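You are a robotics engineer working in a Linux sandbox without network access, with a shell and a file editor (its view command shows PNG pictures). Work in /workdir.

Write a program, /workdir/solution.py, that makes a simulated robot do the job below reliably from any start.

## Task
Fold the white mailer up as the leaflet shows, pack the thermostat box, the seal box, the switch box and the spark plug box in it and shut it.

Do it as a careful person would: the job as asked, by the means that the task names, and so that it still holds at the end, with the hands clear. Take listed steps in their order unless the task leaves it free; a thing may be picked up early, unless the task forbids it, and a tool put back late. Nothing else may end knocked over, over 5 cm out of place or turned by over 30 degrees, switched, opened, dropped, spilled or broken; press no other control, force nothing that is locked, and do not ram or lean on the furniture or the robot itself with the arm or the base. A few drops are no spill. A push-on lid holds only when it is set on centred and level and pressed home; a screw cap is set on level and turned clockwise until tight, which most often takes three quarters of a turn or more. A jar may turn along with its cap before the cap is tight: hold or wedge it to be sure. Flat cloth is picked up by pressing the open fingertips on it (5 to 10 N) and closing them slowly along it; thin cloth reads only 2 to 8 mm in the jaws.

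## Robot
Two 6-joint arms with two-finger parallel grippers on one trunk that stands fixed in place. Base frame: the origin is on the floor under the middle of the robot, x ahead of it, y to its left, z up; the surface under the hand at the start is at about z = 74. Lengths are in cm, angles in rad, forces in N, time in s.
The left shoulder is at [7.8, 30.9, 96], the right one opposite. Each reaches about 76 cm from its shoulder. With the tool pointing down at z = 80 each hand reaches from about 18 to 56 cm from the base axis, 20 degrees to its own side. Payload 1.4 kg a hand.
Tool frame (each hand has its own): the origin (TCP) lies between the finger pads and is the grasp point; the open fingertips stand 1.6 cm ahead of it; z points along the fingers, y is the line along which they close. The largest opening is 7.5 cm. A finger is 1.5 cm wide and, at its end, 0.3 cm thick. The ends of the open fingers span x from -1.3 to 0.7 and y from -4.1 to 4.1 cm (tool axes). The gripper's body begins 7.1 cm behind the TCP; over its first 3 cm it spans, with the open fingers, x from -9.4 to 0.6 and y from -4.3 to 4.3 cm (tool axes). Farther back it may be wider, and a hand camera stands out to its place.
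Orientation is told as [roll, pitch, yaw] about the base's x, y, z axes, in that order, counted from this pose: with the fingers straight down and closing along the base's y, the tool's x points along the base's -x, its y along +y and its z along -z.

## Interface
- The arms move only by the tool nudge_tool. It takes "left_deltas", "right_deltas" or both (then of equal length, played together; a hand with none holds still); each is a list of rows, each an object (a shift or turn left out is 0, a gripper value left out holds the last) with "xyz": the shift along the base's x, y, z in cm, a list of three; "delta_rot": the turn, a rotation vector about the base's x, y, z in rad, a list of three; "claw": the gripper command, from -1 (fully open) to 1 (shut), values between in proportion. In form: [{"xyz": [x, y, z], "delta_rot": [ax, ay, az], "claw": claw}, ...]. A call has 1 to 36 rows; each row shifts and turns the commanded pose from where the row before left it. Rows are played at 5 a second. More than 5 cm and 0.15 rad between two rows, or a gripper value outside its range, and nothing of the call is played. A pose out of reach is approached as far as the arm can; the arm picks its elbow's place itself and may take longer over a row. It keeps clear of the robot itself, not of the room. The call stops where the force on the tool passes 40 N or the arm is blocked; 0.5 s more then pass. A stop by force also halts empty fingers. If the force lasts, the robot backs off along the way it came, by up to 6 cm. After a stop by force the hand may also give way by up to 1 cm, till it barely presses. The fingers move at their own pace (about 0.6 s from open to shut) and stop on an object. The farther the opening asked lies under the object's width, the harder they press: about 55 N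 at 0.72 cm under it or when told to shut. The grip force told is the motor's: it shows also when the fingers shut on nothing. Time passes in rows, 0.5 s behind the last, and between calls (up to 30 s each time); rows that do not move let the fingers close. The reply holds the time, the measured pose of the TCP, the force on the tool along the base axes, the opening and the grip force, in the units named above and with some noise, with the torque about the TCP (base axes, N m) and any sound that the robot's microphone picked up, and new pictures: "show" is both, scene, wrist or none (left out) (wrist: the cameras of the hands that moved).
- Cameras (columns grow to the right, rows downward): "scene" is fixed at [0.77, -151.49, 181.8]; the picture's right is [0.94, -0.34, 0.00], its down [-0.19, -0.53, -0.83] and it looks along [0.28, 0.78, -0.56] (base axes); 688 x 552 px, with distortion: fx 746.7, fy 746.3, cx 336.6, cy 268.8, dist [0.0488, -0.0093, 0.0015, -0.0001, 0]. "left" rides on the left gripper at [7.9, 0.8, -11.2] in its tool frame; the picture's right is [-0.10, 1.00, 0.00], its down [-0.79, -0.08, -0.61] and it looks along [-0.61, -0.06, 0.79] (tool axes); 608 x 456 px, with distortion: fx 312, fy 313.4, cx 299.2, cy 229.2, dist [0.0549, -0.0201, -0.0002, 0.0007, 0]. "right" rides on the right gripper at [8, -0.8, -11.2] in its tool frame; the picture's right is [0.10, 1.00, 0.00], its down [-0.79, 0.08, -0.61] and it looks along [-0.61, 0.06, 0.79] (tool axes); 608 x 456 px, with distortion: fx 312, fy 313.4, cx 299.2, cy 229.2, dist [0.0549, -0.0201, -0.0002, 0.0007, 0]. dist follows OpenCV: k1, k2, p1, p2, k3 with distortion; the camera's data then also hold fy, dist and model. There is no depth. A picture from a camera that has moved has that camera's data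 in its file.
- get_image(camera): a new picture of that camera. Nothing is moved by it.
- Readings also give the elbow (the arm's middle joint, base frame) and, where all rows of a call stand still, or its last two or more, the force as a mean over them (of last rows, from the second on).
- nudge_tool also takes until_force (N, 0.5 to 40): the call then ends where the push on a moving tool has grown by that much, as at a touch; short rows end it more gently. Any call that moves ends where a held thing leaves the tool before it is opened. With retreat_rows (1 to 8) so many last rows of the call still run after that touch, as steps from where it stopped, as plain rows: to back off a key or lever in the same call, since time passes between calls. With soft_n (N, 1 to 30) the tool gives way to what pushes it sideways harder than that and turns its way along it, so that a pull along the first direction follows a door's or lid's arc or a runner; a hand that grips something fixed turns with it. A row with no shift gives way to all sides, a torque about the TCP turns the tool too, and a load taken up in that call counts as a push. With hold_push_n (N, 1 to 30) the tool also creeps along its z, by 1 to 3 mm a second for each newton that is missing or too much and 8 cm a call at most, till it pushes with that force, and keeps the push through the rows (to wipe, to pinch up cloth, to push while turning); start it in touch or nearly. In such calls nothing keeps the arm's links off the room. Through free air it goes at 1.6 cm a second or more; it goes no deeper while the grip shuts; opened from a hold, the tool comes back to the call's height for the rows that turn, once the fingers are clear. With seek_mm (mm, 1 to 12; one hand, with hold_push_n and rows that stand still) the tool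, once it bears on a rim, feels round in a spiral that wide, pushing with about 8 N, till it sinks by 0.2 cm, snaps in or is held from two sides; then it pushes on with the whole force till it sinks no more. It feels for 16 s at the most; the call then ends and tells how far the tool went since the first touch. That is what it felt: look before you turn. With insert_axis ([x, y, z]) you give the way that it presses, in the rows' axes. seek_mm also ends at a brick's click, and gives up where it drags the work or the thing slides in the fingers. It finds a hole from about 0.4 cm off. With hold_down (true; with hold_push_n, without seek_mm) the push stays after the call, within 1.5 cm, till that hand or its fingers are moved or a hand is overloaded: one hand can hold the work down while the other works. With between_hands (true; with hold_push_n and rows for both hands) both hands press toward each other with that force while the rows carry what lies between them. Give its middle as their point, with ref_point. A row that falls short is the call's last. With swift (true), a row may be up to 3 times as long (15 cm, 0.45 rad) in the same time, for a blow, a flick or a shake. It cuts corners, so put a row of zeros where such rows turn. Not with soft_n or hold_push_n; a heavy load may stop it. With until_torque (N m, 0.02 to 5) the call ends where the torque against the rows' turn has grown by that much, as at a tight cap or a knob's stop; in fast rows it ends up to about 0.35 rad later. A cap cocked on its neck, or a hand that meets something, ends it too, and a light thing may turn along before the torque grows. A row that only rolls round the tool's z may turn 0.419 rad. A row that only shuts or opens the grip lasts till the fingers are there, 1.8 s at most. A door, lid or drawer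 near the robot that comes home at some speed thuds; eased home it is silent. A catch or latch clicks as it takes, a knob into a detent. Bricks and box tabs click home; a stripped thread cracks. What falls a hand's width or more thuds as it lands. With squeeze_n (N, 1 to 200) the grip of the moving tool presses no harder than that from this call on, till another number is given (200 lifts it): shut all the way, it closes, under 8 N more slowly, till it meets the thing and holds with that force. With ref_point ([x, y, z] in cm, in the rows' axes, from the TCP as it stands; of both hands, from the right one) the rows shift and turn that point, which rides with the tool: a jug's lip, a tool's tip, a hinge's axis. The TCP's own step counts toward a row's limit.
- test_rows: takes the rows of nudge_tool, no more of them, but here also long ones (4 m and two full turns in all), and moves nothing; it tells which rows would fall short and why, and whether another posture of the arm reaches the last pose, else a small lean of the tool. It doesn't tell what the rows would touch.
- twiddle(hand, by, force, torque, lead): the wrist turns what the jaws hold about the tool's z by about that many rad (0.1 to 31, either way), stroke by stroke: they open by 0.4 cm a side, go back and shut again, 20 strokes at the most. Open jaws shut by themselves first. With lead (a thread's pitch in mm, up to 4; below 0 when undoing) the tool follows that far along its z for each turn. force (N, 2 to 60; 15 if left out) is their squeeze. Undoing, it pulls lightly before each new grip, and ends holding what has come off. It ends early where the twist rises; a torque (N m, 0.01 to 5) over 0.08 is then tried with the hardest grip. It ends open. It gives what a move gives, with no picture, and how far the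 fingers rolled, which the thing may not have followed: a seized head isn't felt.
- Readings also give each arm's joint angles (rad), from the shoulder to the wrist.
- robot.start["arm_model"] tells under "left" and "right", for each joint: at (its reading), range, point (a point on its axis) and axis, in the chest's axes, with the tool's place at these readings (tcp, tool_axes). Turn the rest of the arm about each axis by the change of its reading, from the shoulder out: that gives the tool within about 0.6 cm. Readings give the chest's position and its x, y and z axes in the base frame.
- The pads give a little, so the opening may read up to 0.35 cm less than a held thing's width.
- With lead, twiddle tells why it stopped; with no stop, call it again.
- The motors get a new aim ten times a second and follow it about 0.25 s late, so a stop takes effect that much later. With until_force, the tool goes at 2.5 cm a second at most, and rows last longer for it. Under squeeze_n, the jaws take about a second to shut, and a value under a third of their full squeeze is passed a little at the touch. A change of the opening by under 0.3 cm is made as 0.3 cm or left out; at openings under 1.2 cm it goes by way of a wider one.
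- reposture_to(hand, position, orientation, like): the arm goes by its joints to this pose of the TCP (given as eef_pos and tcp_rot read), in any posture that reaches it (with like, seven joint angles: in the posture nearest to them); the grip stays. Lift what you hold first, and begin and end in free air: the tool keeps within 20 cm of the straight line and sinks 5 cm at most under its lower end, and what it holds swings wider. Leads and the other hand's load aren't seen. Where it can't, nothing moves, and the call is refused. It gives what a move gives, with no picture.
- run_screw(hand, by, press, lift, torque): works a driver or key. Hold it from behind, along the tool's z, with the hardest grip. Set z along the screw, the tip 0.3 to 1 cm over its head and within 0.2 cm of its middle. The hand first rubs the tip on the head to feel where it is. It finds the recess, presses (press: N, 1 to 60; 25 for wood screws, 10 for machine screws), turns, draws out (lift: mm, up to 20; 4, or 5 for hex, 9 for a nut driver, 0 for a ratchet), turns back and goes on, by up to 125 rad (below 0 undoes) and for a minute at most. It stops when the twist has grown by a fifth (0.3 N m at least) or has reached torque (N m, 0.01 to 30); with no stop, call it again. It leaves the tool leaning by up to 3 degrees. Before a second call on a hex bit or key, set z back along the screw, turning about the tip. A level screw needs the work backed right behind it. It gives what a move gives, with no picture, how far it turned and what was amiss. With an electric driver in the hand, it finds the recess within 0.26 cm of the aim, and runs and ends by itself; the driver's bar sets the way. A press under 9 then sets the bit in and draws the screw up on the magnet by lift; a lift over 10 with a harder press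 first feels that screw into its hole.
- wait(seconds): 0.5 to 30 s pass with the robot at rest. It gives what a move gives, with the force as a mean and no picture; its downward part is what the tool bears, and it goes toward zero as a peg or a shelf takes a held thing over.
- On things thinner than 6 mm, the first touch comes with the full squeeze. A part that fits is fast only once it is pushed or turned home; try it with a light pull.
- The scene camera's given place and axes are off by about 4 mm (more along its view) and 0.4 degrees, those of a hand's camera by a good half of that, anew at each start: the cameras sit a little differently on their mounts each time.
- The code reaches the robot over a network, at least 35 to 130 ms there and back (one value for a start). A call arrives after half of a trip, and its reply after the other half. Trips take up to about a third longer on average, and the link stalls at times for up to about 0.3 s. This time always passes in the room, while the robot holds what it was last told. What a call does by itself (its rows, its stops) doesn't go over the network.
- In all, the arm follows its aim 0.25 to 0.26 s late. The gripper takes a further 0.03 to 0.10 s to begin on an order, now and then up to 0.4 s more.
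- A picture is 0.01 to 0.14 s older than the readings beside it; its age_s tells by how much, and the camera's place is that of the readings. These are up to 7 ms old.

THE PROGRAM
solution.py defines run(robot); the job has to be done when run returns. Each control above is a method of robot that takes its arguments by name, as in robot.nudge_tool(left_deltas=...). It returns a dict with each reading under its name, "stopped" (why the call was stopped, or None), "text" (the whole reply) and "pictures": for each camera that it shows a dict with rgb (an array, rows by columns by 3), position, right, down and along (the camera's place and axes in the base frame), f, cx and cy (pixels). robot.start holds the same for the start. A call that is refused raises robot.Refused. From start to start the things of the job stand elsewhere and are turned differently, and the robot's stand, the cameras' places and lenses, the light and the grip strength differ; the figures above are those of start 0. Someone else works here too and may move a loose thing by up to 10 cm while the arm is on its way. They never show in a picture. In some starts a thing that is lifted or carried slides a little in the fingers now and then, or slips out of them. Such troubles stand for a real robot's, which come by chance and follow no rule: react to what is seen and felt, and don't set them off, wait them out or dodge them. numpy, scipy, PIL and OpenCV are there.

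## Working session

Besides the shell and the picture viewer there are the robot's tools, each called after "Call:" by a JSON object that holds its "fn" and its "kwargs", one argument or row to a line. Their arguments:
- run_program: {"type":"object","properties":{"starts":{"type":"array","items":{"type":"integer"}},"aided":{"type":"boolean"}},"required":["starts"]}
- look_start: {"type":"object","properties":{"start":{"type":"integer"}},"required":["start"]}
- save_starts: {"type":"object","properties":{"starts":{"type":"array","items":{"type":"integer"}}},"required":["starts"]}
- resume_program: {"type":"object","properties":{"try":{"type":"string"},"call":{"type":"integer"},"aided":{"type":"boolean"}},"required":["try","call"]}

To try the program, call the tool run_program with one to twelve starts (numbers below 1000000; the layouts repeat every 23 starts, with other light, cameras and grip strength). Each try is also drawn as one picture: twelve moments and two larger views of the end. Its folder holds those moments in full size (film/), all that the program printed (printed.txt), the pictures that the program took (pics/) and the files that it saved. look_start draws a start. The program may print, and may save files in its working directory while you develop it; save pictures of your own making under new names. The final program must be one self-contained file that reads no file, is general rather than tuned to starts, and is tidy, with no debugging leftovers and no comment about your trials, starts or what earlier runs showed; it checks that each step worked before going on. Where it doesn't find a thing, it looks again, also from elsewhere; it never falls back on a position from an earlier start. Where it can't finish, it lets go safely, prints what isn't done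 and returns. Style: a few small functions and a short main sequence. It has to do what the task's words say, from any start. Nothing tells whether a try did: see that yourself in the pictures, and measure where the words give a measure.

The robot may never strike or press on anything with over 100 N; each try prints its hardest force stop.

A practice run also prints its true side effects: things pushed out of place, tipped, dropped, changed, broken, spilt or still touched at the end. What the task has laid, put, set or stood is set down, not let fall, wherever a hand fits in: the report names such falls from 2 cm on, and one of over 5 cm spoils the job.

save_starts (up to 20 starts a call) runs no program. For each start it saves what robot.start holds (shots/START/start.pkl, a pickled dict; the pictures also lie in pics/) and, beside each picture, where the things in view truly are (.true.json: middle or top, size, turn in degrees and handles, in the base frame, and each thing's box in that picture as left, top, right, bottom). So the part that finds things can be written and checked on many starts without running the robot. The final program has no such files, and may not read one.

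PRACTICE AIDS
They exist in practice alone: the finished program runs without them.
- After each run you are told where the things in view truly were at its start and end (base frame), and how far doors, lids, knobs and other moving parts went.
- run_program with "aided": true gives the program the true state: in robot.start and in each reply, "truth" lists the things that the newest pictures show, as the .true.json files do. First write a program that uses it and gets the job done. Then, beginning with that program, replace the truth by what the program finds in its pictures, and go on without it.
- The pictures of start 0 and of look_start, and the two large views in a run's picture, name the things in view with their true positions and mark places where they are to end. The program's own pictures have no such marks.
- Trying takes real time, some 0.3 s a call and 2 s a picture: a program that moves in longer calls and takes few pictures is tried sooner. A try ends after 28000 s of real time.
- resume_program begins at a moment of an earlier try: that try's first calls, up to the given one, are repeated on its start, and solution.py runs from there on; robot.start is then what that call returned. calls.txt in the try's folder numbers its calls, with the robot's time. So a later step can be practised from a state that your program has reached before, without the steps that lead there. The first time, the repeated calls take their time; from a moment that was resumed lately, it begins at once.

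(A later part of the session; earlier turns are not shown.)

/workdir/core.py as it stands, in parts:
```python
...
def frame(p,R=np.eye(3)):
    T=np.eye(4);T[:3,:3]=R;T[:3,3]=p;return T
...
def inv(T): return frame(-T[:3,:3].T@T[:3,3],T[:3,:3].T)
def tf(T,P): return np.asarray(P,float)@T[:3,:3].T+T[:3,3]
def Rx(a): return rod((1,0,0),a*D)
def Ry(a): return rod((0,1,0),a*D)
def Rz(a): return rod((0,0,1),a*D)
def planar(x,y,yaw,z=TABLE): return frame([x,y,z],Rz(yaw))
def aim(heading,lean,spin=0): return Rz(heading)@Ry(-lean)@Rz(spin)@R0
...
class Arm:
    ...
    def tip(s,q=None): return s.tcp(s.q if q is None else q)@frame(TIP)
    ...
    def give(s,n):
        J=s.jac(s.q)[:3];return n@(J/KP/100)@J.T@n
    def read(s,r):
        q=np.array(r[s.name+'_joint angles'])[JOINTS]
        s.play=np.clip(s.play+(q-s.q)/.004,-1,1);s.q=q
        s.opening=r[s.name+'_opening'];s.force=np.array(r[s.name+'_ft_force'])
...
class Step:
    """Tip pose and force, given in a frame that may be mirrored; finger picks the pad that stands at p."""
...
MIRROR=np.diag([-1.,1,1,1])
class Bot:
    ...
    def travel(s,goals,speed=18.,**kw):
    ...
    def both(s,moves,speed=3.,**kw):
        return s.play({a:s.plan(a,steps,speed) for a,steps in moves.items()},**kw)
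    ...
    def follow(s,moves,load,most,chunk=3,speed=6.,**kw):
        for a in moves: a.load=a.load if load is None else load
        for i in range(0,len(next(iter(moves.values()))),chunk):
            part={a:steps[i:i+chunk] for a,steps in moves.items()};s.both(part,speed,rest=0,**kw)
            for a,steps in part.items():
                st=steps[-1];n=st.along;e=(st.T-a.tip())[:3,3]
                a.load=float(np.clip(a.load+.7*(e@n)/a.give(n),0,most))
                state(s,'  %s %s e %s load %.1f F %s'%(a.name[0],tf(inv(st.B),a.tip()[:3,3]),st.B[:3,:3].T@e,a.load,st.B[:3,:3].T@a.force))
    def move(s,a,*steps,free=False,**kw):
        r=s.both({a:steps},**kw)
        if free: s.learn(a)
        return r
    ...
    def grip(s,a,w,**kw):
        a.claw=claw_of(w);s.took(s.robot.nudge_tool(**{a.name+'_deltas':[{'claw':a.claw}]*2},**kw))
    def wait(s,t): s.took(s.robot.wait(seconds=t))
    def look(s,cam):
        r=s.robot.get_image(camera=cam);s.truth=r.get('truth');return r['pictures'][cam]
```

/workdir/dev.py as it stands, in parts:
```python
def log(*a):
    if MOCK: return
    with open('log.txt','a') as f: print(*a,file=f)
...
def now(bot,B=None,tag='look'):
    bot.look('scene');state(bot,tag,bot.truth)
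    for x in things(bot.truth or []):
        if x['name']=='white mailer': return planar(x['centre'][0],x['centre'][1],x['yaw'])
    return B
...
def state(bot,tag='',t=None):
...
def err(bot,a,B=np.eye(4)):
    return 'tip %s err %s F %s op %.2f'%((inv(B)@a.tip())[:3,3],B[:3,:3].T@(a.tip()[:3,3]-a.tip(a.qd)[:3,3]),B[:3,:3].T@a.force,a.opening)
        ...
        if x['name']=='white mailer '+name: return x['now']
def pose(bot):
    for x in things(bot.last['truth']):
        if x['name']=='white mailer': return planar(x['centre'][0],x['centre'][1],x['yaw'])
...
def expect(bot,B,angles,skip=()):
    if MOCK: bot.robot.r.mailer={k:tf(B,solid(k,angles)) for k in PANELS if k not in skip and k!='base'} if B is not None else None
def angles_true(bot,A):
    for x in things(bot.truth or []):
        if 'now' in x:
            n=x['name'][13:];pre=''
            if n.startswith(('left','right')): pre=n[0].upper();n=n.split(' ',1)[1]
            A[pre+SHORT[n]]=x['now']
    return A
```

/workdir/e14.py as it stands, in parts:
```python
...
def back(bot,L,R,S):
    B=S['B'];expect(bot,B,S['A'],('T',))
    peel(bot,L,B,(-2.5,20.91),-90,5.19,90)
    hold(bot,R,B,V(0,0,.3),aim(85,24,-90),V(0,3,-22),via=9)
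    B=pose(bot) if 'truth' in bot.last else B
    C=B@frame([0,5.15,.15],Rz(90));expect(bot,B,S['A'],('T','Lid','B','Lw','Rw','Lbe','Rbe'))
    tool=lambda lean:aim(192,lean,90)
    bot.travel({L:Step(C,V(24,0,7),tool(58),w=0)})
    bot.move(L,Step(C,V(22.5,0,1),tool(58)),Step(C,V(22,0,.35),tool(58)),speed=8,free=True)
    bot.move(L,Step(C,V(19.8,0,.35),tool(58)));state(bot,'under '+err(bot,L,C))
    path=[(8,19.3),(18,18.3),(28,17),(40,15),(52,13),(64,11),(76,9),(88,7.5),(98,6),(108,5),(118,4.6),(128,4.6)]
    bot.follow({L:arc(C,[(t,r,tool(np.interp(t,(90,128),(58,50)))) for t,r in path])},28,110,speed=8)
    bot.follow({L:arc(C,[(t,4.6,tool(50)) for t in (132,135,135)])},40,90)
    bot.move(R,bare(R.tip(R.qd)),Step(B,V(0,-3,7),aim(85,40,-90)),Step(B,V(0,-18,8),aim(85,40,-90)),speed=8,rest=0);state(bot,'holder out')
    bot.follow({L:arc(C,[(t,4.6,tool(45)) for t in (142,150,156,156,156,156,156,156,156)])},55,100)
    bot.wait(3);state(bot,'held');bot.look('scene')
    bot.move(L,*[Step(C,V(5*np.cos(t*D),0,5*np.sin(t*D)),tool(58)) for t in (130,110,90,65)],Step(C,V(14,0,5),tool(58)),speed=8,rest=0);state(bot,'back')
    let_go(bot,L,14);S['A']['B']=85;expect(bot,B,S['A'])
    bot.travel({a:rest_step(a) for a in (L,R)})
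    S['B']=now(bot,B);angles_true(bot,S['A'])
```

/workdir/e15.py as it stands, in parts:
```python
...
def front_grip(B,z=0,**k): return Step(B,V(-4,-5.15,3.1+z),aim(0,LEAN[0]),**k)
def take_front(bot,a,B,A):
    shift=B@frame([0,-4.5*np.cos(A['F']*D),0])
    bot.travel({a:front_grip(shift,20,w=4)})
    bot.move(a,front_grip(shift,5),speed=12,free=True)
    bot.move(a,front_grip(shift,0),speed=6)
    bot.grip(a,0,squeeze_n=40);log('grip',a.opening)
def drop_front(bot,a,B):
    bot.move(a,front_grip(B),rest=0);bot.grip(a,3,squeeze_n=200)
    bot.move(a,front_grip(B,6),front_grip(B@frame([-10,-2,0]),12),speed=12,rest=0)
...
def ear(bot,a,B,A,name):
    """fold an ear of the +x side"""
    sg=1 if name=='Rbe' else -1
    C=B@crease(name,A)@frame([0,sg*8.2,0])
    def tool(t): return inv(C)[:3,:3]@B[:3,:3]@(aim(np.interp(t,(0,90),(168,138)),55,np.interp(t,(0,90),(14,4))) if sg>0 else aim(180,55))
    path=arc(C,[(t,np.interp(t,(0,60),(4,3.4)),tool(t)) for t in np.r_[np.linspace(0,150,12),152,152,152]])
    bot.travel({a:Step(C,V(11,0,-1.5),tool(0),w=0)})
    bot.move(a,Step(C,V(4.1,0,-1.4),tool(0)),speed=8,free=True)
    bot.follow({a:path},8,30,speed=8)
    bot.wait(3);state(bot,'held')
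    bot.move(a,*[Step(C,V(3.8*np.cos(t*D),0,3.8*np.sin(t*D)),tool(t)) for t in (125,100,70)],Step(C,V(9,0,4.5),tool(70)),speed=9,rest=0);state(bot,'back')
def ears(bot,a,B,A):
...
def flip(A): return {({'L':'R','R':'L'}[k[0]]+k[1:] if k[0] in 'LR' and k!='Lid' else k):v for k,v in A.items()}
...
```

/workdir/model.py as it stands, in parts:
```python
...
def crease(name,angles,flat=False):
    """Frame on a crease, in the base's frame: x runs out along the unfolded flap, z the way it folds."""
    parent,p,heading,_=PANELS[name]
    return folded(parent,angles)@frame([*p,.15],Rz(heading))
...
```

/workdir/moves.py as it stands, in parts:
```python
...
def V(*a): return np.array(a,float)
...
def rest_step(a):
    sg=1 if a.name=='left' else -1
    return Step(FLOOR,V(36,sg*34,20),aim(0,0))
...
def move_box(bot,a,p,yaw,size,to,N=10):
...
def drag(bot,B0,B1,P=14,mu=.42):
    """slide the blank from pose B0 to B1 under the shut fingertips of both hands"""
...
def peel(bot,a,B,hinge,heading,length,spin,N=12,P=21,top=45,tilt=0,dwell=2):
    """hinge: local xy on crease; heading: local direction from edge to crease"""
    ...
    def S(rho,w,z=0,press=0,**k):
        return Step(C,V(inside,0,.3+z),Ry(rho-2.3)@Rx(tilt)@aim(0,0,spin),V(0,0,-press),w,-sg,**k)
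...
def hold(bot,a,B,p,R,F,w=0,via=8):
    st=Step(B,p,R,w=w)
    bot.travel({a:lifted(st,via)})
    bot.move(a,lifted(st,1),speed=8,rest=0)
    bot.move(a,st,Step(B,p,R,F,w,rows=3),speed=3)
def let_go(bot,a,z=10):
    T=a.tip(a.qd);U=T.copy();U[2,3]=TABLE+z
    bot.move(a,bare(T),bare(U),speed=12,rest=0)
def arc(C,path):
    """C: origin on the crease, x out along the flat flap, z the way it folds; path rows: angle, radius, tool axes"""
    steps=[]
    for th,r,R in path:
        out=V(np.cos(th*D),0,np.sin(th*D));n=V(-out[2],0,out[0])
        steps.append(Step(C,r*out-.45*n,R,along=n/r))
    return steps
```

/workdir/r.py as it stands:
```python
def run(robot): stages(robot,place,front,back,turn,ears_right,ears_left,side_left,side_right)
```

View /workdir/pics/a.png

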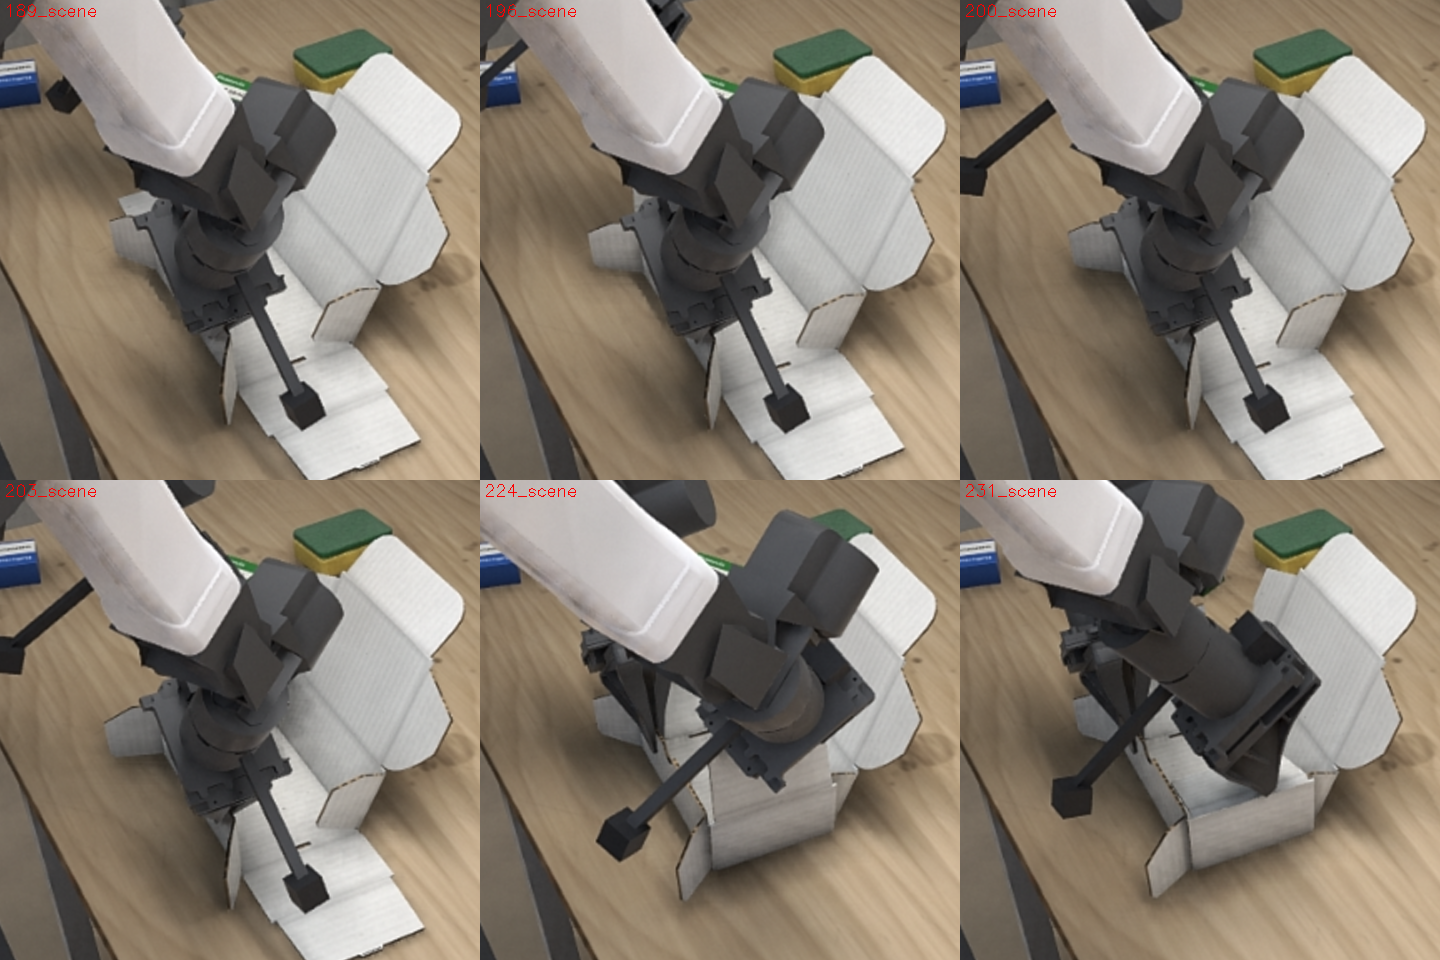

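```bash
cd /workdir && rm -f fits.pkl fits2.pkl mosaic.pkl && python3 - <<'E'
s=open('e14.py').read()
i=s.index("    path=[(8,19.3)");j=s.index("    let_go(bot,L,14)")
s=s[:i]+'''    bot.move(L,*[Step(C,V(r*np.cos(t*D),0,r*np.sin(t*D)),tool(58)) for t,r in zip(np.linspace(5,92,12),np.linspace(19.8,18.4,12))],speed=12);state(bot,'raised')
    bot.wait(1)
    bot.move(L,*[Step(C,V(r*np.cos(t*D),0,r*np.sin(t*D)),tool(58)) for t,r in ((75,19),(55,19.5),(35,18),(12,12))],Step(C,V(4.8,0,.8),tool(58)),speed=12);state(bot,'under '+err(bot,L,C))
    bot.follow({L:arc(C,[(t,4.6,tool(np.interp(t,(90,150),(58,42)))) for t in np.linspace(35,125,9)])},18,110,speed=8)
    bot.follow({L:arc(C,[(t,4.6,tool(42)) for t in (135,143,148,150,150,150,150,150,150)])},45,110)
    bot.wait(3);state(bot,'held');bot.look('scene')
    bot.move(L,*[Step(C,V(5*np.cos(t*D),0,5*np.sin(t*D)),tool(58)) for t in (130,110,90,65)],Step(C,V(14,0,3),tool(58)),Step(C,V(24,0,8),tool(58)),speed=8,rest=0);state(bot,'back')
    let_go(bot,R,14)
'''+s[j:]
s=s.replace("tool=lambda lean:aim(192,lean,90)","tool=lambda lean:aim(185,lean,90)").replace("V(0,0,.3),aim(85,24,-90),V(0,3,-22)","V(0,-.8,.3),aim(85,24,-90),V(0,4,-22)")
open('e14.py','w').write(s)
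s=open('e15.py').read()
i=s.index("    path=arc(C");j=s.index("    bot.wait(3)")
s=s[:i]+'''    t0=min(A.get(name,0),-5)-22
    path=arc(C,[(t,np.interp(t,(0,60),(4,3.4)),tool(t)) for t in np.r_[np.linspace(t0+15,150,12),152,152,152]])
    start=V(4.2*np.cos(t0*D),0,4.2*np.sin(t0*D))
    bot.travel({a:Step(C,start+V(7,0,0),tool(0),w=0)})
    bot.move(a,Step(C,start,tool(0)),speed=8,free=True)
    bot.follow({a:path},4,30,speed=8,chunk=5)
'''+s[j:]
open('e15.py','w').write(s)
E
cat > e16.py <<'E'
def about(p,R): return frame(p,R)@frame(-V(*p))
def side(bot,a,h,B,A):
    """roll the +x side wall; h holds the front wall"""
    C=B@crease('Ro',A)@frame([0,-1,0]);expect(bot,B,A,('F','Ro','Rt','Ri'))
    def tool(lean,tilt): return Rx(tilt)@aim(180,lean,-90)
    bot.travel({a:Step(C,V(17,0,7),tool(58,12),w=0)})
    bot.move(h,front_grip(B),front_grip(B@about((-8.8,5.15,0),Rx(-7)@Ry(-4))),speed=6);state(bot,'lifted')
    bot.move(a,Step(C,V(15,0,.5),tool(58,12)),Step(C,V(10.6,0,.5),tool(58,12)),speed=8,free=True);state(bot,'under')
    bot.both({h:[front_grip(B,0),front_grip(B,F=V(0,0,-18),rows=3)],a:[Step(C,V(10.6,0,2.5),tool(58,12))]},speed=5);state(bot,'down')
    if 'truth' in bot.last: B=pose(bot)@np.diag([np.sign(np.linalg.det(B)),1,1,1]);C=B@crease('Ro',A)@frame([0,-1,0])
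    path=arc(C,[(t,10.4,tool(np.interp(t,(20,90),(58,35)),np.interp(t,(20,90),(12,30)))) for t in np.linspace(25,92,6)])
    bot.follow({a:path},6,30,speed=10,chunk=6)
    top=V(-.3,0,5.9);r=4.2;steps=[]
    for t in np.linspace(15,135,9):
        out=V(-np.sin(t*D),0,np.cos(t*D));n=V(-out[2],0,out[0]);p=top+r*out-.3*n
        lean=np.interp(t,(15,90,135),(35,22,8))
        w=np.interp(t,(40,80,110,135),(0,(-p[0]+2)/np.cos(lean*D),(-p[0]+1.8)/np.cos(lean*D),-p[0]+.8))
        steps.append(Step(C,p,tool(lean,30),w=max(w,0),finger=1,along=n/r))
    bot.follow({a:steps},10,40,speed=6,chunk=2);bot.look('scene')
    for w in (3,2,1.3):
        bot.move(a,Step(C,V(.15-w/2,0,2),tool(2,30),w=w),squeeze_n=25);state(bot,'close %.2f %s'%(a.opening,err(bot,a,C)))
    bot.grip(a,0,squeeze_n=25);state(bot,'pinch %.2f %s'%(a.opening,err(bot,a,C)));bot.look('scene')
    for x in (.4,-.9,-.34):
        bot.move(a,Step(C,V(x,0,2),tool(0,30)));state(bot,'wiggle %.2f %s'%(a.opening,err(bot,a,C)))
    bot.grip(a,3,squeeze_n=200);state(bot,'open')
    bot.move(a,Step(C,V(-.34,-2,8),tool(4,30)),Step(C,V(12,-3,12),tool(4,30)),speed=10);state(bot,'away')
def side_left(bot,L,R,S):
    side(bot,L,R,S['B']@MIRROR,flip(S['A']));S['A'].update(Lo=90,Lt=90,Li=90)
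    S['B']=now(bot,S['B']);angles_true(bot,S['A'])
def side_right(bot,L,R,S):
    B=S['B'];A=S['A'];expect(bot,B,A,('F',))
    drop_front(bot,R,B@MIRROR)
    take_front(bot,L,B,A)
    B=now(bot,B)
    side(bot,R,L,B,A);A.update(Ro=90,Rt=90,Ri=90)
    S['B']=now(bot,B);angles_true(bot,A)
E
sed -i "s/def pose(bot):/def pose(bot):/" dev.py
CK=runs/028_start9/ck_front.pkl ./mk moves.py e14.py e15.py e16.py r.py
```

```text
call 71
   MOCK ['peel:348', 'back:406'] {'l Lid': (0.3, 'f0-1')}
   MOCK ['peel:354', 'back:406'] {'l Lid': (0.4, 'f0-1')}
   MOCK ['peel:357', 'back:406'] {'l Lid': (0.1, 'f0-1')}
   MOCK ['hold:363', 'back:407'] {'r F': (0.2, 'f4-1'), 'r Rfe': (0.4, 'f3-1')}
   MOCK ['hold:364', 'back:407'] {'r F': (0.0, 'f4-1'), 'r Rfe': (0.0, 'f4-1')}
   MOCK unreachable left [42.46 32.73 82.34] [-0.39  1.13  1.11  1.5   0.68 -0.65]
   MOCK unreachable left [42.46 32.73 82.34] [-0.39  1.13  1.11  1.5   0.68 -0.65]
   MOCK ['back:411'] {'r F': (0.0, 'f4-1'), 'r Rfe': (0.0, 'f4-1')}
   MOCK ['back:412'] {'r F': (0.0, 'f4-1'), 'r Rfe': (0.0, 'f4-1')}
   MOCK ['back:413'] {'r F': (0.0, 'f4-1'), 'r Rfe': (0.0, 'f4-1')}
   MOCK ['back:414'] {'r F': (0.0, 'f4-1'), 'r Rfe': (0.0, 'f4-1')}
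   MOCK ['back:416'] {'r F': (0.0, 'f4-1'), 'r Rfe': (0.0, 'f4-1')}
   MOCK ['back:417'] {'r F': (0.0, 'f4-1'), 'r Rfe': (0.0, 'f4-1')}
   MOCK ['back:417'] {'r F': (0.0, 'f4-1'), 'r Rfe': (0.0, 'f4-1')}
   MOCK ['back:417'] {'r F': (0.0, 'f4-1'), 'r Rfe': (0.0, 'f4-1')}
   MOCK ['back:418'] {'r F': (0.0, 'f4-1'), 'r Rfe': (0.0, 'f4-1')}
   MOCK ['back:418'] {'r F': (0.0, 'f4-1'), 'r Rfe': (0.0, 'f4-1')}
   MOCK ['back:418'] {'r F': (0.0, 'f4-1'), 'r Rfe': (0.0, 'f4-1')}
FAIL left out of reach [42.35 31.23 82.15] [-0.37  1.09  1.12  1.5   0.69 -0.64]
time 46.60000000000002 calls 20
```

```bash
cd /workdir && sed -i 's/aim(185,lean,90)/aim(193,lean,90)/; s/V(0,-.8,.3),aim(85,24,-90),V(0,4,-22)/V(0,-.3,.3),aim(85,20,-90),V(0,4,-22)/' e14.py && CK=runs/028_start9/ck_front.pkl ./mk moves.py e14.py e15.py e16.py r.py | uniq
```

```text
call 71
   MOCK ['peel:348', 'back:406'] {'l Lid': (0.3, 'f0-1')}
   MOCK ['peel:354', 'back:406'] {'l Lid': (0.4, 'f0-1')}
   MOCK ['peel:357', 'back:406'] {'l Lid': (0.1, 'f0-1')}
   MOCK ['ear:453', 'ears:459', 'ears_right:462'] {'r Rw': (0.0, 'f3-1')}
   MOCK ['ear:454', 'ears:459', 'ears_right:462'] {'r Rfe': (0.3, 'f2+1')}
   MOCK ['ear:453', 'ears:459', 'ears_left:467'] {'l Rw': (0.0, 'f3-1')}
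   MOCK ['side:489', 'side_left:496'] {'l Rfe': (0.0, 'f0+1')}
   MOCK ['side:489', 'side_left:496'] {'l Rfe': (0.1, 'f0+1')}
   MOCK ['grip:177', 'side:490', 'side_left:496'] {'l Rfe': (0.0, 'f0+1')}
   MOCK ['side:492', 'side_left:496'] {'l Rfe': (0.0, 'f0-1')}
   MOCK ['side:492', 'side_left:496'] {'l Rfe': (0.0, 'f0+1')}
   MOCK ['side:487', 'side_right:503'] {'r Rw': (0.5, 'f3-1')}
   MOCK ['side:489', 'side_right:503'] {'r Rfe': (0.2, 'f0-1')}
   MOCK ['side:489', 'side_right:503'] {'r Rfe': (0.3, 'f0-1')}
   MOCK ['grip:177', 'side:490', 'side_right:503'] {'r Rfe': (0.0, 'f1-1'), 'r Rbe': (0.4, 'f1-1')}
   MOCK ['side:492', 'side_right:503'] {'r Rfe': (0.0, 'f1+1'), 'r Rbe': (0.4, 'f1+1')}
   MOCK ['side:492', 'side_right:503'] {'r Rfe': (0.0, 'f1-1')}
time 222.3999999999999 calls 107
```

Call:
{"fn": "resume_program", "kwargs": {
  "try": "028_start9",
  "call": 71,
  "aided": true
}}

```text
start 9: the program ran to its end; ended at 374 s after 130 calls; force stops 0; side effects: parcel front is still touched; parcel right side is still touched; parcel right inner is still touched; picture: runs/029_start9/film.png
truly, at the start (base frame, cm): white mailer middle [39.4, -4.5, 74.1], turned -91.0 degrees; thermostat box middle [35.1, 28.5, 75.3], turned 165.0 degrees; white mailer inside top [39.8, -4.5, 74.3], turned -91.0 degrees; seal box middle [52.8, 32.2, 74.9], turned -61.0 degrees; switch box middle [40.7, -30.8, 75.3], turned 60.0 degrees; spark plug box middle [45.7, -41.7, 75.1], turned 151.0 degrees; white mailer right front ear middle [31.3, -15.0, 74.1], turned to -0.0 degrees (shut 90.0, open 0.0); white mailer front wall middle [31.4, -4.3, 74.1], turned to 0.0 degrees (shut 90.0, open 0.0); white mailer right outer wall middle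 [39.2, -16.2, 74.1], turned to -0.0 degrees (shut 90.0, open 0.0); white mailer right wall top middle [39.1, -19.4, 74.1], turned to -0.0 degrees (shut 90.0, open 0.0); white mailer right inner wall middle [39.0, -22.6, 74.1], turned to -0.0 degrees (shut 90.0, open 0.0); white mailer right back ear middle [47.1, -15.4, 74.1], turned to 0.0 degrees (shut 90.0, open 0.0); white mailer back wall middle [47.5, -4.7, 74.1], turned to -0.0 degrees (shut 90.0, open 0.0); white mailer left front ear middle [31.8, 6.5, 74.1], turned to -0.0 degrees (shut 90.0, open 0.0); white mailer left outer wall middle [39.7, 7.3, 74.1], turned to -0.0 degrees (shut 90.0, open 0.0); white mailer left wall top middle [39.8, 10.5, 74.1], turned to -0.0 degrees (shut 90.0, open 0.0)
truly, at the end (base frame, cm): white mailer middle [38.8, -6.8, 78.9], turned -99.0 degrees; thermostat box middle [33.0, 45.2, 75.3], turned 165.0 degrees; seal box middle [52.8, 32.2, 74.9], turned -61.0 degrees; switch box middle [32.9, -43.9, 75.3], turned 60.0 degrees; spark plug box middle [45.7, -41.7, 75.1], turned 151.0 degrees; white mailer right wall top middle [37.1, -17.7, 88.6], turned to 26.9 degrees (shut 90.0, open 0.0); white mailer right outer wall middle [37.4, -16.0, 85.9], turned to 20.8 degrees (shut 90.0, open 0.0); white mailer right inner wall middle [37.0, -18.0, 91.7], turned to 6.6 degrees (shut 90.0, open 0.0); white mailer left front ear middle [37.2, 2.2, 76.8], turned to 90.7 degrees (shut 90.0, open 0.0); white mailer front wall middle [33.8, -4.5, 81.2], turned to 87.8 degrees (shut 90.0, open 0.0); white mailer right front ear middle [34.9, -12.1, 85.8], turned to 86.0 degrees (shut 90.0, open 0.0); white mailer left outer wall middle [40.4, 3.4, 74.8], turned to 44.0 degrees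 (shut 90.0, open 0.0); white mailer left inner wall middle [40.8, 6.4, 78.6], turned to 62.7 degrees (shut 90.0, open 0.0); white mailer right back ear middle [43.3, -13.1, 86.6], turned to 82.1 degrees (shut 90.0, open 0.0); white mailer left wall top middle [40.9, 6.5, 75.6], turned to 21.3 degrees (shut 90.0, open 0.0); white mailer left back ear middle [45.6, 1.6, 77.2], turned to 81.1 degrees (shut 90.0, open 0.0)
truly, parts that move: white mailer right front ear turns from 90 (shut) to 0 (open) degrees: -0 at the start, -70.4 to 157.9 on the way, 86 at the end; white mailer front wall turns from 90 (shut) to 0 (open) degrees: 0 at the start, 0 to 158.7 on the way, 87.8 at the end; white mailer right outer wall turns from 90 (shut) to 0 (open) degrees: -0 at the start, -0 to 90.5 on the way, 20.8 at the end; white mailer right wall top turns from 90 (shut) to 0 (open) degrees: -0 at the start, -0 to 49.7 on the way, 26.9 at the end; white mailer right inner wall turns from 90 (shut) to 0 (open) degrees: -0 at the start, -0.2 to 14.4 on the way, 6.6 at the end; white mailer right back ear turns from 90 (shut) to 0 (open) degrees: 0 at the start, -4.3 to 143.2 on the way, 82.1 at the end; white mailer back wall turns from 90 (shut) to 0 (open) degrees: -0 at the start, -0.1 to 109.7 on the way, 45.9 at the end; white mailer left front ear turns from 90 (shut) to 0 (open) degrees: -0 at the start, -70.4 to 158.6 on the way, 90.7 at the end
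```

```bash
cd /workdir && ./lg 1 | sed 's/\[[0-9.]*, [-0-9.]*\] yaw [-0-9.]* //' | cut -c1-170 | awk '/# back/,/# turn/'; ./lg 1 | awk '/# side_left/{p=1} p' | sed 's/Rfe=8[0-9]//;s/Rbe=8[0-9]//;s/F=90//' | cut -c1-180
```

```text
# back
shut A [1.36 -0.21 -0.31] B [-5.5 -0.24 -0.51] op 6.86 g 13 t=141 
45 A [1.08 -0.22 -0.2] B [-3.6 -0.18 2.79] op 5.56 g 0 t=143 T=17
under tip [20.08 0.1 -0.05] err [0.32 0.03 -0.29] F [4.27 -1.99 -2.6] op 0.00 t=161 F=86 Lfe=-37 Rfe=-37 T=16
raised t=167 B=81 F=86 Lfe=-37 Lid=11 Rfe=-37 T=23
under tip [4.77 0.43 0.65] err [0.19 0.41 -0.19] F [0.55 0.47 1.4] op 0.00 t=172 B=41 F=86 Rfe=-37
 l [2.68 0.28 3.74] e [0.17 -0.28 -0.1] load 16.4 F [3.22 -3.23 -3.2] t=173 B=62 F=85 Rfe=-37
 l [0.39 0.37 4.48] e [-0.04 -0.37 0.13] load 17.0 F [3.64 -3.38 -2.] t=175 B=89 F=85 Rfe=-37
 l [-1.24 -0.55 3.75] e [-1.03 0.55 0.28] load 30.2 F [7.27 0.69 1.4] t=176 B=110 F=85 Lid=-9 Rfe=-37
 l [-0.04 -0.24 0.28] e [-3.63 0.24 2.54] load 40.8 F [14.3 3.37 9.] t=178 B=103 F=85 Lfe=-37 Lid=-1 Rfe=-37
 l [0.09 -0.11 -0.3] e [-3.85 0.11 2.99] load 28.8 F [12.87 2.69 6.9] t=179 B=82 F=85 Lfe=-37 Rfe=-37
 l [0.08 -0.12 -0.29] e [-3.84 0.12 2.98] load 16.8 F [12.73 2.17 5.7] t=180 B=82 F=85 Lfe=-37 Rfe=-37
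held t=183 B=82 F=85 Lfe=-37 Rfe=-37
back t=189 B=52 F=85 Lfe=-37 Rfe=-37
look t=196 B=52 F=85 Rfe=-37 T=12
CHECKPOINT back 103
# turn
# side_left
lifted t=292 [40.4, -1.5, 75.1] yaw -91.0 tilt 6 B=43  Lfe=91  Rfe=91 Ro=3
under t=295 [40.3, -1.7, 75.1] yaw -91.0 tilt 6 B=43 F=91 Lfe=91  Rfe=91 Ro=3
down t=297 [40.2, -1.4] yaw -91.0 B=43  Lfe=91 Li=6 Lo=12 Lt=7  Rfe=91
 l [-0.3 -0.15 10.75] e [0.38 0.15 -0.34] load 0.0 F [-0.16 2.1 -0.1] t=300 [40.2, -1.4] yaw -91.0  Lbe=87 Lfe=91 Li=7 Lo=86 Lt=8  Rfe=91
 l [-2.48 -0.35 9.57] e [0.34 0.35 0.12] load 5.0 F [3.05 -3.15 1.] t=301 [40.2, -1.4] yaw -91.0  Lbe=92 Lfe=91 Li=14 Lo=90 Lt=22  Rfe=91
 l [-2.95 0.19 7.83] e [0.61 0.18 -0.22] load 3.5 F [2.35 -3.14 2.6] t=302 [40.2, -1.4] yaw -91.0  Lbe=96 Lfe=91 Li=14 Lo=90 Lt=47  Rfe=91
 l [-2.44 0.72 5.86] e [1.16 -0.07 -0.78] load 8.3 F [0.56 -2.11 3.7] t=303 [40.2, -1.4] yaw -91.0 B=43  Lbe=95 Lfe=91 Li=40 Lo=90 Lt=42  Rfe=91
 l [-2.33 0.73 4.44] e [0.96 -0.42 -0.91] load 13.2 F [1.93 -3.83 6.7] t=305 [40.2, -1.4] yaw -91.0 B=43  Lbe=92 Lfe=91 Li=84 Lo=90 Lt=22  Rfe=91
 l [-2.13 0.7 4.46] e [0.77 -0.55 -1.57] load 19.2 F [4.09 -6.07 12.2] t=306 [40.2, -1.4] yaw -91.0 B=44  Lbe=91 Lfe=94 Li=97 Lo=90 Lt=14  Rfe=91
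close 4.27 tip [-2.15 0.65 4.57] err [-0.8 0.65 2.57] F [9.36 -8.06 16.9] op 4.27 t=307 [40.2, -1.4] yaw -91.0 B=44  Lbe=91 Lfe=111 Li=102 Lo=91 Lt=10  Rfe=91
close 4.27 tip [-2.16 0.69 4.62] err [-1.23 0.77 2.66] F [4.3 -5.78 15.5] op 4.27 t=308 [40.2, -1.4] yaw -91.0 B=44  Lbe=91 Lfe=111 Li=102 Lo=91 Lt=10  Rfe=91
close 4.19 tip [-2. 0.69 4.6] err [-1.44 0.79 2.67] F [0.72 -4.61 11.9] op 4.19 t=310 [40.2, -1.4] yaw -91.0 B=44  Lbe=91 Lfe=100 Li=103 Lo=91 Lt=8  Rfe=91
pinch 4.09 tip [-1.91 0.71 4.57] err [-1.35 0.81 2.64] F [1.84 -3.63 11.9] op 4.09 t=316 [40.2, -1.4] yaw -91.0 B=45  Lbe=91 Lfe=96 Li=104 Lo=91 Lt=8  Rfe=91
wiggle 4.03 tip [-1.79 0.74 4.59] err [-2.17 0.75 2.6] F [-0.27 -4.1 10.6] op 4.03 t=317 [40.2, -1.4] yaw -91.0 B=45  Lbe=90 Lfe=91 Li=105 Lo=90 Lt=8  Rfe=91
wiggle 4.01 tip [-1.98 0.71 4.6] err [-1.25 0.52 2.49] F [7.86 -8.24 16.2] op 4.01 t=319 [40.2, -1.5] yaw -91.0 B=45  Lbe=91 Lfe=99 Li=104 Lo=91 Lt=9  Rfe=91
wiggle 4.01 tip [-1.97 0.73 4.65] err [-1.51 0.83 2.68] F [3.12 -4.76 15.7] op 4.01 t=320 [40.2, -1.5] yaw -91.0 B=45  Lbe=91 Lfe=101 Li=104 Lo=91 Lt=10  Rfe=91
open t=326 [40.2, -1.5] yaw -91.0 B=46  Lbe=90 Lfe=94 Li=107 Lo=90 Lt=8  Rfe=91
away t=328 [40.2, -1.5] yaw -91.0 B=46  Lfe=91 Li=63 Lt=22  Rfe=91
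look t=328 [40.2, -1.5] yaw -91.0 B=46  Lfe=91 Li=63 Lt=22  Rfe=91
CHECKPOINT side_left 171
# side_right
grip 0.25
look t=342 [40.1, -1.5] yaw -92.0 B=46 F=89 Lbe=81 Lfe=91 Li=63 Lo=44 Lt=22  Rfe=91
lifted t=348 [40.4, -1.5, 75.4] yaw -92.0 tilt 8 B=46 F=87 Lbe=81 Lfe=91 Li=63 Lo=44 Lt=22 Rfe=91
under t=350 [40.3, -1.4, 75.4] yaw -92.0 tilt 8 F=88 Lbe=81 Lfe=91 Li=63 Lo=44 Lt=22 Rfe=91
down t=352 [40.0, -1.1] yaw -92.0  Lbe=81 Lfe=91 Li=63 Lo=44 Lt=22 Rfe=91 Ri=5 Ro=11 Rt=6
 r [-0.31 -0.21 10.95] e [0.4 0.21 -0.54] load 0.0 F [-0.9 2.87 -0.4] t=355 [40.0, -1.1] yaw -92.0  Lfe=91 Li=63 Lo=44 Lt=22  Rfe=91 Ri=7 Ro=87 Rt=8
 r [-2.19 -0.63 9.6] e [0.05 0.63 0.08] load 8.7 F [4.45 -1.45 1.3] t=356 [40.0, -1.1] yaw -92.0  Lfe=91 Li=63 Lo=44 Lt=22 Rbe=92 Rfe=91 Ri=13 Ro=90 Rt=23
 r [-2.87 -0.28 7.82] e [0.53 0.65 -0.2] load 7.5 F [2.35 -4.22 5.3] t=358 [40.0, -1.1] yaw -92.0  Lfe=91 Li=63 Lo=44 Lt=22 Rbe=96 Rfe=92 Ri=14 Ro=90 Rt=50
 r [-1.39 0.38 4.71] e [0.1 0.27 0.36] load 4.9 F [0.67 0.82 0.7] t=359 [40.0, -1.1] yaw -92.0  Lfe=91 Li=63 Lo=44 Lt=22  Rfe=91 Ri=2 Ro=70 Rt=24
 r [-1.06 0.05 3.47] e [-0.31 0.26 0.06] load 4.0 F [2.71 -3.01 3.8] t=360 [40.0, -1.1] yaw -92.0  Lfe=91 Li=63 Lo=44 Lt=22  Rfe=91 Ri=7 Ro=71 Rt=36
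 r [-1.12 0.16 3.17] e [-0.25 -0.01 -0.29] load 4.1 F [3.41 -3.08 4.8] t=362 [40.0, -1.1] yaw -92.0  Lfe=91 Li=63 Lo=44 Lt=22  Rfe=91 Ri=7 Ro=78 Rt=37
close 3.85 tip [-1.67 0.26 3.27] err [-0.31 0.26 1.27] F [3.91 -3.07 11.] op 3.85 t=363 [40.0, -1.1] yaw -92.0  Lfe=91 Li=63 Lo=44 Lt=22 Rbe=92 Rfe=91 Ri=3 Ro=89 Rt=32
close 3.85 tip [-1.62 0.33 3.33] err [-0.68 0.4 1.34] F [-0.25 -1.31 9.7] op 3.85 t=364 [40.0, -1.1] yaw -92.0  Lfe=91 Li=63 Lo=44 Lt=22 Rbe=92 Rfe=91 Ri=3 Ro=89 Rt=32
close 3.82 tip [-1.52 0.29 3.3] err [-1.01 0.33 1.32] F [-1.25 1.36 5.8] op 3.82 t=365 [40.0, -1.1] yaw -92.0  Lfe=91 Li=63 Lo=44 Lt=22 Rbe=91 Rfe=91 Ri=3 Ro=88 Rt=32
pinch 3.76 tip [-1.43 0.3 3.35] err [-0.92 0.35 1.37] F [-0.31 0.19 6.1] op 3.76 t=366 [40.0, -1.1] yaw -92.0  Lfe=91 Li=63 Lo=44 Lt=22 Rbe=91 Rfe=91 Ri=2 Ro=88 Rt=32
wiggle 3.74 tip [-1.29 0.36 3.38] err [-1.65 0.36 1.38] F [-1.55 1.35 5.] op 3.74 t=367 [40.0, -1.1] yaw -93.0  Lfe=91 Li=63 Lo=44 Lt=22 Rbe=90 Rfe=91 Ri=2 Ro=88 Rt=32
wiggle 3.74 tip [-1.57 0.33 3.31] err [-0.81 0.22 1.28] F [4.11 -3.06 9.] op 3.74 t=369 [40.0, -1.2] yaw -93.0  Lfe=91 Li=63 Lo=44 Lt=22 Rbe=94 Rfe=91 Ro=90 Rt=34
wiggle 3.74 tip [-1.5 0.38 3.31] err [-1.07 0.44 1.31] F [0.91 -0.27 7.6] op 3.74 t=370 [40.0, -1.2] yaw -93.0  Lfe=91 Li=63 Lo=44 Lt=22 Rbe=94 Rfe=91 Ro=90 Rt=34
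open t=370 [40.0, -1.2] yaw -93.0  Lfe=91 Li=63 Lo=44 Lt=22 Rbe=94 Rfe=91 Ro=90 Rt=34
away t=374 [38.8, -6.8, 78.9] yaw -99.0 tilt 32 F=88 Lfe=91 Li=63 Lo=44 Lt=21   Ri=6 Ro=21 Rt=27
look t=374 [38.8, -6.8, 78.9] yaw -99.0 tilt 32 F=88 Lfe=91 Li=63 Lo=44 Lt=21   Ri=7 Ro=21 Rt=27
CHECKPOINT side_right 201
```

```bash
cd /workdir && cat > e14.py <<'E'
def polar(t,r): return V(r*np.cos(t*D),0,r*np.sin(t*D))
def sweep(bot,a,C,r,start,end,tool,load,most,dwell=3):
    """Push a flap round its crease; the push grows while the fingertip lags."""
    goal=start;a.load=load
    for _ in range(16):
        p=tf(inv(C),a.tip()[:3,3]);at=start if goal==start else (np.arctan2(p[2],p[0])/D+90)%360-90+np.arctan2(.45,r)/D
        if goal>start:
            n=C[:3,:3]@polar(at+90,1);a.load=float(np.clip(a.load+.7*(goal-at)*D*r*r/a.give(n),0,most))
            state(bot,'  %s goal %.0f at %.0f r %.1f y %.1f load %.0f'%(a.name[0],goal,at,np.hypot(p[0],p[2]),p[1],a.load))
        if at>end-2.5: break
        last,goal=goal,min(end,max(goal,at+28))
        bot.move(a,*[Step(C,polar(t,r)-polar(t+90,.45),tool(t),along=polar(t+90-.5*(last-at),1/r)) for t in np.linspace(last,goal,4)[1:]],speed=8,rest=0)
    else: log('short sweep')
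    bot.wait(dwell);state(bot,'held')
def place(bot,L,R,S):
    B=planar(39.4,-4.5,-91)
    bot.look('scene')
    move_box(bot,L,(35.1,28.5),165,5.2,(33,45))
    move_box(bot,R,(40.7,-30.8),60,3.2,(33,-44))
    for i in range(3):
        y=np.arctan2(B[1,0],B[0,0])/D
        if abs(y)<8: break
        M=planar(38,0,min(10,y+55))
        drag(bot,B,M);B=now(bot,planar(38,0,min(0,y+45)))
    bot.travel({a:rest_step(a) for a in (L,R)})
    S['B']=now(bot,B);S['A']={}
def back(bot,L,R,S):
    B=S['B']
    peel(bot,L,B,(-2.5,20.91),-90,5.19,90)
    hold(bot,R,B,V(0,-1.5,.3),aim(80,40,-90),V(0,4,-21),via=7)
    B=pose(bot) if 'truth' in bot.last else B
    C=B@frame([0,5.15,.15],Rz(90))
    tool=lambda t:aim(193,np.interp(t,(90,150),(58,42)),90)
    bot.travel({L:Step(C,V(24,0,7),tool(0),w=0)})
    bot.move(L,Step(C,V(22.5,0,1),tool(0)),Step(C,V(22,0,.35),tool(0)),speed=8,free=True)
    bot.move(L,Step(C,V(19.8,0,.35),tool(0)));state(bot,'under '+err(bot,L,C))
    bot.move(L,*[Step(C,polar(t,r),tool(0)) for t,r in zip(np.linspace(5,92,12),np.linspace(19.8,18.4,12))],speed=12);state(bot,'raised')
    bot.move(L,*[Step(C,polar(t,r),tool(0)) for t,r in ((75,19),(55,19.5),(35,18),(12,12))],Step(C,V(4.7,0,.8),tool(0)),speed=12);state(bot,'under '+err(bot,L,C))
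    sweep(bot,L,C,4.6,30,150,tool,14,80)
    bot.move(L,*[Step(C,polar(t,5),tool(t)) for t in (130,110,90,65)],Step(C,V(14,0,3),tool(0)),Step(C,V(24,0,8),tool(0)),speed=8,rest=0);state(bot,'back')
    let_go(bot,R,10);let_go(bot,L,14);S['A']['B']=88;expect(bot,B,S['A'],('F',))
    bot.travel({a:rest_step(a) for a in (L,R)})
    S['B']=now(bot,B);angles_true(bot,S['A'])
def front(bot,L,R,S):
    B=S['B'];expect(bot,B,S['A'],('F',))
    peel(bot,R,B,(-2.5,-5.15),90,5.7,-90)
    bot.travel({R:rest_step(R)})
    p=V(-2,1.2,.3);bot.travel({L:Step(B,V(-14,0,24),aim(0,30),w=0)})
    bot.move(L,Step(B,V(-4,0,7),aim(0,30)),Step(B,p+V(0,0,1),aim(0,30)),speed=12,free=True)
    bot.move(L,Step(B,p,aim(0,30)),Step(B,p,aim(0,30),V(0,-3,-21),rows=3))
    B=pose(bot) if 'truth' in bot.last else B
    C=B@frame([1,-5.15,.15],Rz(-90));expect(bot,B,S['A'],('F','Lfe','Rfe'))
    tool=lambda t:aim(168,np.interp(t,(60,150),(60,45)),-90)
    bot.travel({R:Step(C,V(9,0,7),tool(0),w=0)})
    bot.move(R,Step(C,V(7.5,0,1),tool(0)),Step(C,V(7,0,.35),tool(0)),speed=8,free=True)
    bot.move(R,Step(C,V(4.6,0,.35),tool(0)));state(bot,'under '+err(bot,R,C))
    sweep(bot,R,C,4.6,15,148,tool,12,80)
    bot.move(R,*[Step(C,polar(t,5),tool(t)) for t in (130,110,90,65)],Step(C,V(9,0,9),tool(0)),speed=8,rest=0);state(bot,'back')
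    S['A']['F']=88;expect(bot,B,S['A'])
    bot.move(L,Step(B,p,aim(0,30)),Step(B,V(-4,0,7),aim(0,30)),Step(B,V(-14,0,24),aim(0,30)),speed=12,rest=0)
    bot.travel({a:rest_step(a) for a in (L,R)})
    S['B']=now(bot,B);angles_true(bot,S['A'])
E
python3 - <<'E'
s=open('/workdir/e15.py').read()
i=s.index("    path=arc(C");j=s.index("    bot.move(a,*[Step(C,V(3.8")
s=s[:i]+'''    start=polar(t0,4.1)
    bot.travel({a:Step(C,start+V(7,0,0),tool(0),w=0)})
    bot.move(a,Step(C,start,tool(0)),speed=8,free=True)
    sweep(bot,a,C,3.7,t0,152,tool,3,25)
'''+s[j:]
open('/workdir/e15.py','w').write(s)
s=open('/workdir/e16.py').read()
s=s.replace("r=4.2;","r=3.8;").replace("lean=np.interp(t,(15,90,135),(35,22,8))","lean=np.interp(t,(15,75,135),(35,28,8))").replace("w=np.interp(t,(40,80,110,135),(0,(-p[0]+2)/np.cos(lean*D),(-p[0]+1.8)/np.cos(lean*D),-p[0]+.8))","w=np.interp(t,(15,45),(0,1))*(np.interp(t,(70,105,135),(1.9,1.3,.6))-p[0])/np.cos(lean*D)")
open('/workdir/e16.py','w').write(s)
E
echo "def run(robot): stages(robot,place,back,front,turn,ears_right,ears_left,side_left,side_right)" > r.py
CK=runs/028_start9/ck_place.pkl ./mk moves.py e14.py e15.py e16.py r.py | uniq | grep -v "side:"
```

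```text
call 33
FAIL right out of reach [35.61 -4.88 76.02] [0.78 1.28 0.74 1.5  1.92 0.97]
time 64.40000000000002 calls 27
```

```bash
cd /workdir && python3 - <<'E'
s=open('/workdir/e14.py').read()
s=s.replace("""    peel(bot,R,B,(-2.5,-5.15),90,5.7,-90)
    bot.travel({R:rest_step(R)})
""","")
s=s.replace("""def back(bot,L,R,S):
    B=S['B']
    peel(bot,L,B,(-2.5,20.91),-90,5.19,90)
""","""def peels(bot,L,R,S):
    B=S['B']
    peel(bot,L,B,(-2.5,-5.15),90,5.7,-90)
    peel(bot,L,B,(-2.5,20.91),-90,5.19,90)
    S['A']['F']=20;S['B']=now(bot,B)
def back(bot,L,R,S):
    B=S['B'];expect(bot,B,S['A'],('T','Lid','B','Lw','Rw','Lbe','Rbe'))
""")
open('/workdir/e14.py','w').write(s)
E
sed -i 's/place,back/place,peels,back/' r.py
CK=runs/028_start9/ck_place.pkl ./mk moves.py e14.py e15.py e16.py r.py | uniq | grep -v "side:"
```

```text
call 33
   MOCK ['front:425'] {'l Lid': (0.0, 'rail'), 'l Lw': (0.3, 'rail')}
   MOCK ['front:426'] {'l Lid': (0.0, 'rail'), 'l Lw': (0.2, 'rail'), 'left body': (0.9, 'cam')}
   MOCK ['front:430'] {'l Lid': (0.0, 'rail'), 'l Lw': (0.2, 'rail'), 'left body': (0.9, 'cam')}
   MOCK ['front:431'] {'l Lid': (0.0, 'rail'), 'l Lw': (0.2, 'rail'), 'left body': (0.9, 'cam')}
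   MOCK ['front:432'] {'l Lid': (0.0, 'rail'), 'l Lw': (0.2, 'rail'), 'left body': (0.9, 'cam')}
   MOCK ['sweep:386', 'front:433'] {'l Lid': (0.0, 'rail'), 'l Lw': (0.2, 'rail'), 'left body': (0.9, 'cam')}
   MOCK ['front:434'] {'l Lid': (0.0, 'rail'), 'l Lw': (0.2, 'rail'), 'left body': (0.9, 'cam')}
   MOCK ['front:436'] {'l Lid': (0.0, 'rail'), 'l Lw': (0.2, 'rail')}
   MOCK ['ear:466', 'ears:471', 'ears_right:474'] {'r Rw': (0.0, 'f3+1')}
   MOCK ['sweep:386', 'ear:467', 'ears:471', 'ears_right:474'] {'r Rw': (0.0, 'f3-1')}
   MOCK ['sweep:386', 'ear:467', 'ears:471', 'ears_right:474'] {'r Rfe': (0.0, 'f1+1')}
   MOCK ['ear:466', 'ears:471', 'ears_left:479'] {'l Rw': (0.0, 'f3-1')}
   MOCK ['sweep:386', 'ear:467', 'ears:471', 'ears_left:479'] {'l Rw': (0.0, 'f3+1')}
   MOCK ['sweep:386', 'ear:467', 'ears:471', 'ears_left:479'] {'l Rfe': (0.2, 'f1-1')}
time 280.7999999999996 calls 142
```

```bash
cd /workdir && sed -i 's/aim(0,30)/aim(10,18,-10)/g; s/p=V(-2,1.2,.3)/p=V(-1,1.2,.3)/; s/C=B@frame(\[1,-5.15,.15\]/C=B@frame([1.5,-5.15,.15]/; s/V(-14,0,24)/V(-4,-2,26)/g; s/V(-4,0,7)/V(-2.5,0,7)/g' e14.py && CK=runs/028_start9/ck_place.pkl ./mk moves.py e14.py e15.py e16.py r.py | uniq | grep -v -E "side:|ear:"
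```

```text
call 33
   MOCK ['front:425'] {'l Lid': (0.4, 'rail')}
   MOCK ['front:426'] {'l Lid': (0.1, 'rail')}
   MOCK ['front:430'] {'l Lid': (0.1, 'rail')}
   MOCK ['front:431'] {'l Lid': (0.1, 'rail')}
   MOCK ['front:432'] {'l Lid': (0.1, 'rail')}
   MOCK ['sweep:386', 'front:433'] {'l Lid': (0.1, 'rail')}
   MOCK ['sweep:386', 'front:433'] {'arms': (-1.0, 'm5', 'rail'), 'l Lid': (0.1, 'rail')}
   MOCK ['sweep:386', 'front:433'] {'arms': (-1.2, 'm5', 'rail'), 'l Lid': (0.1, 'rail')}
   MOCK ['front:434'] {'arms': (0.0, 'rail', 'f0+1'), 'l Lid': (0.1, 'rail')}
   MOCK ['front:436'] {'l Lid': (0.1, 'rail')}
time 279.99999999999966 calls 142
```

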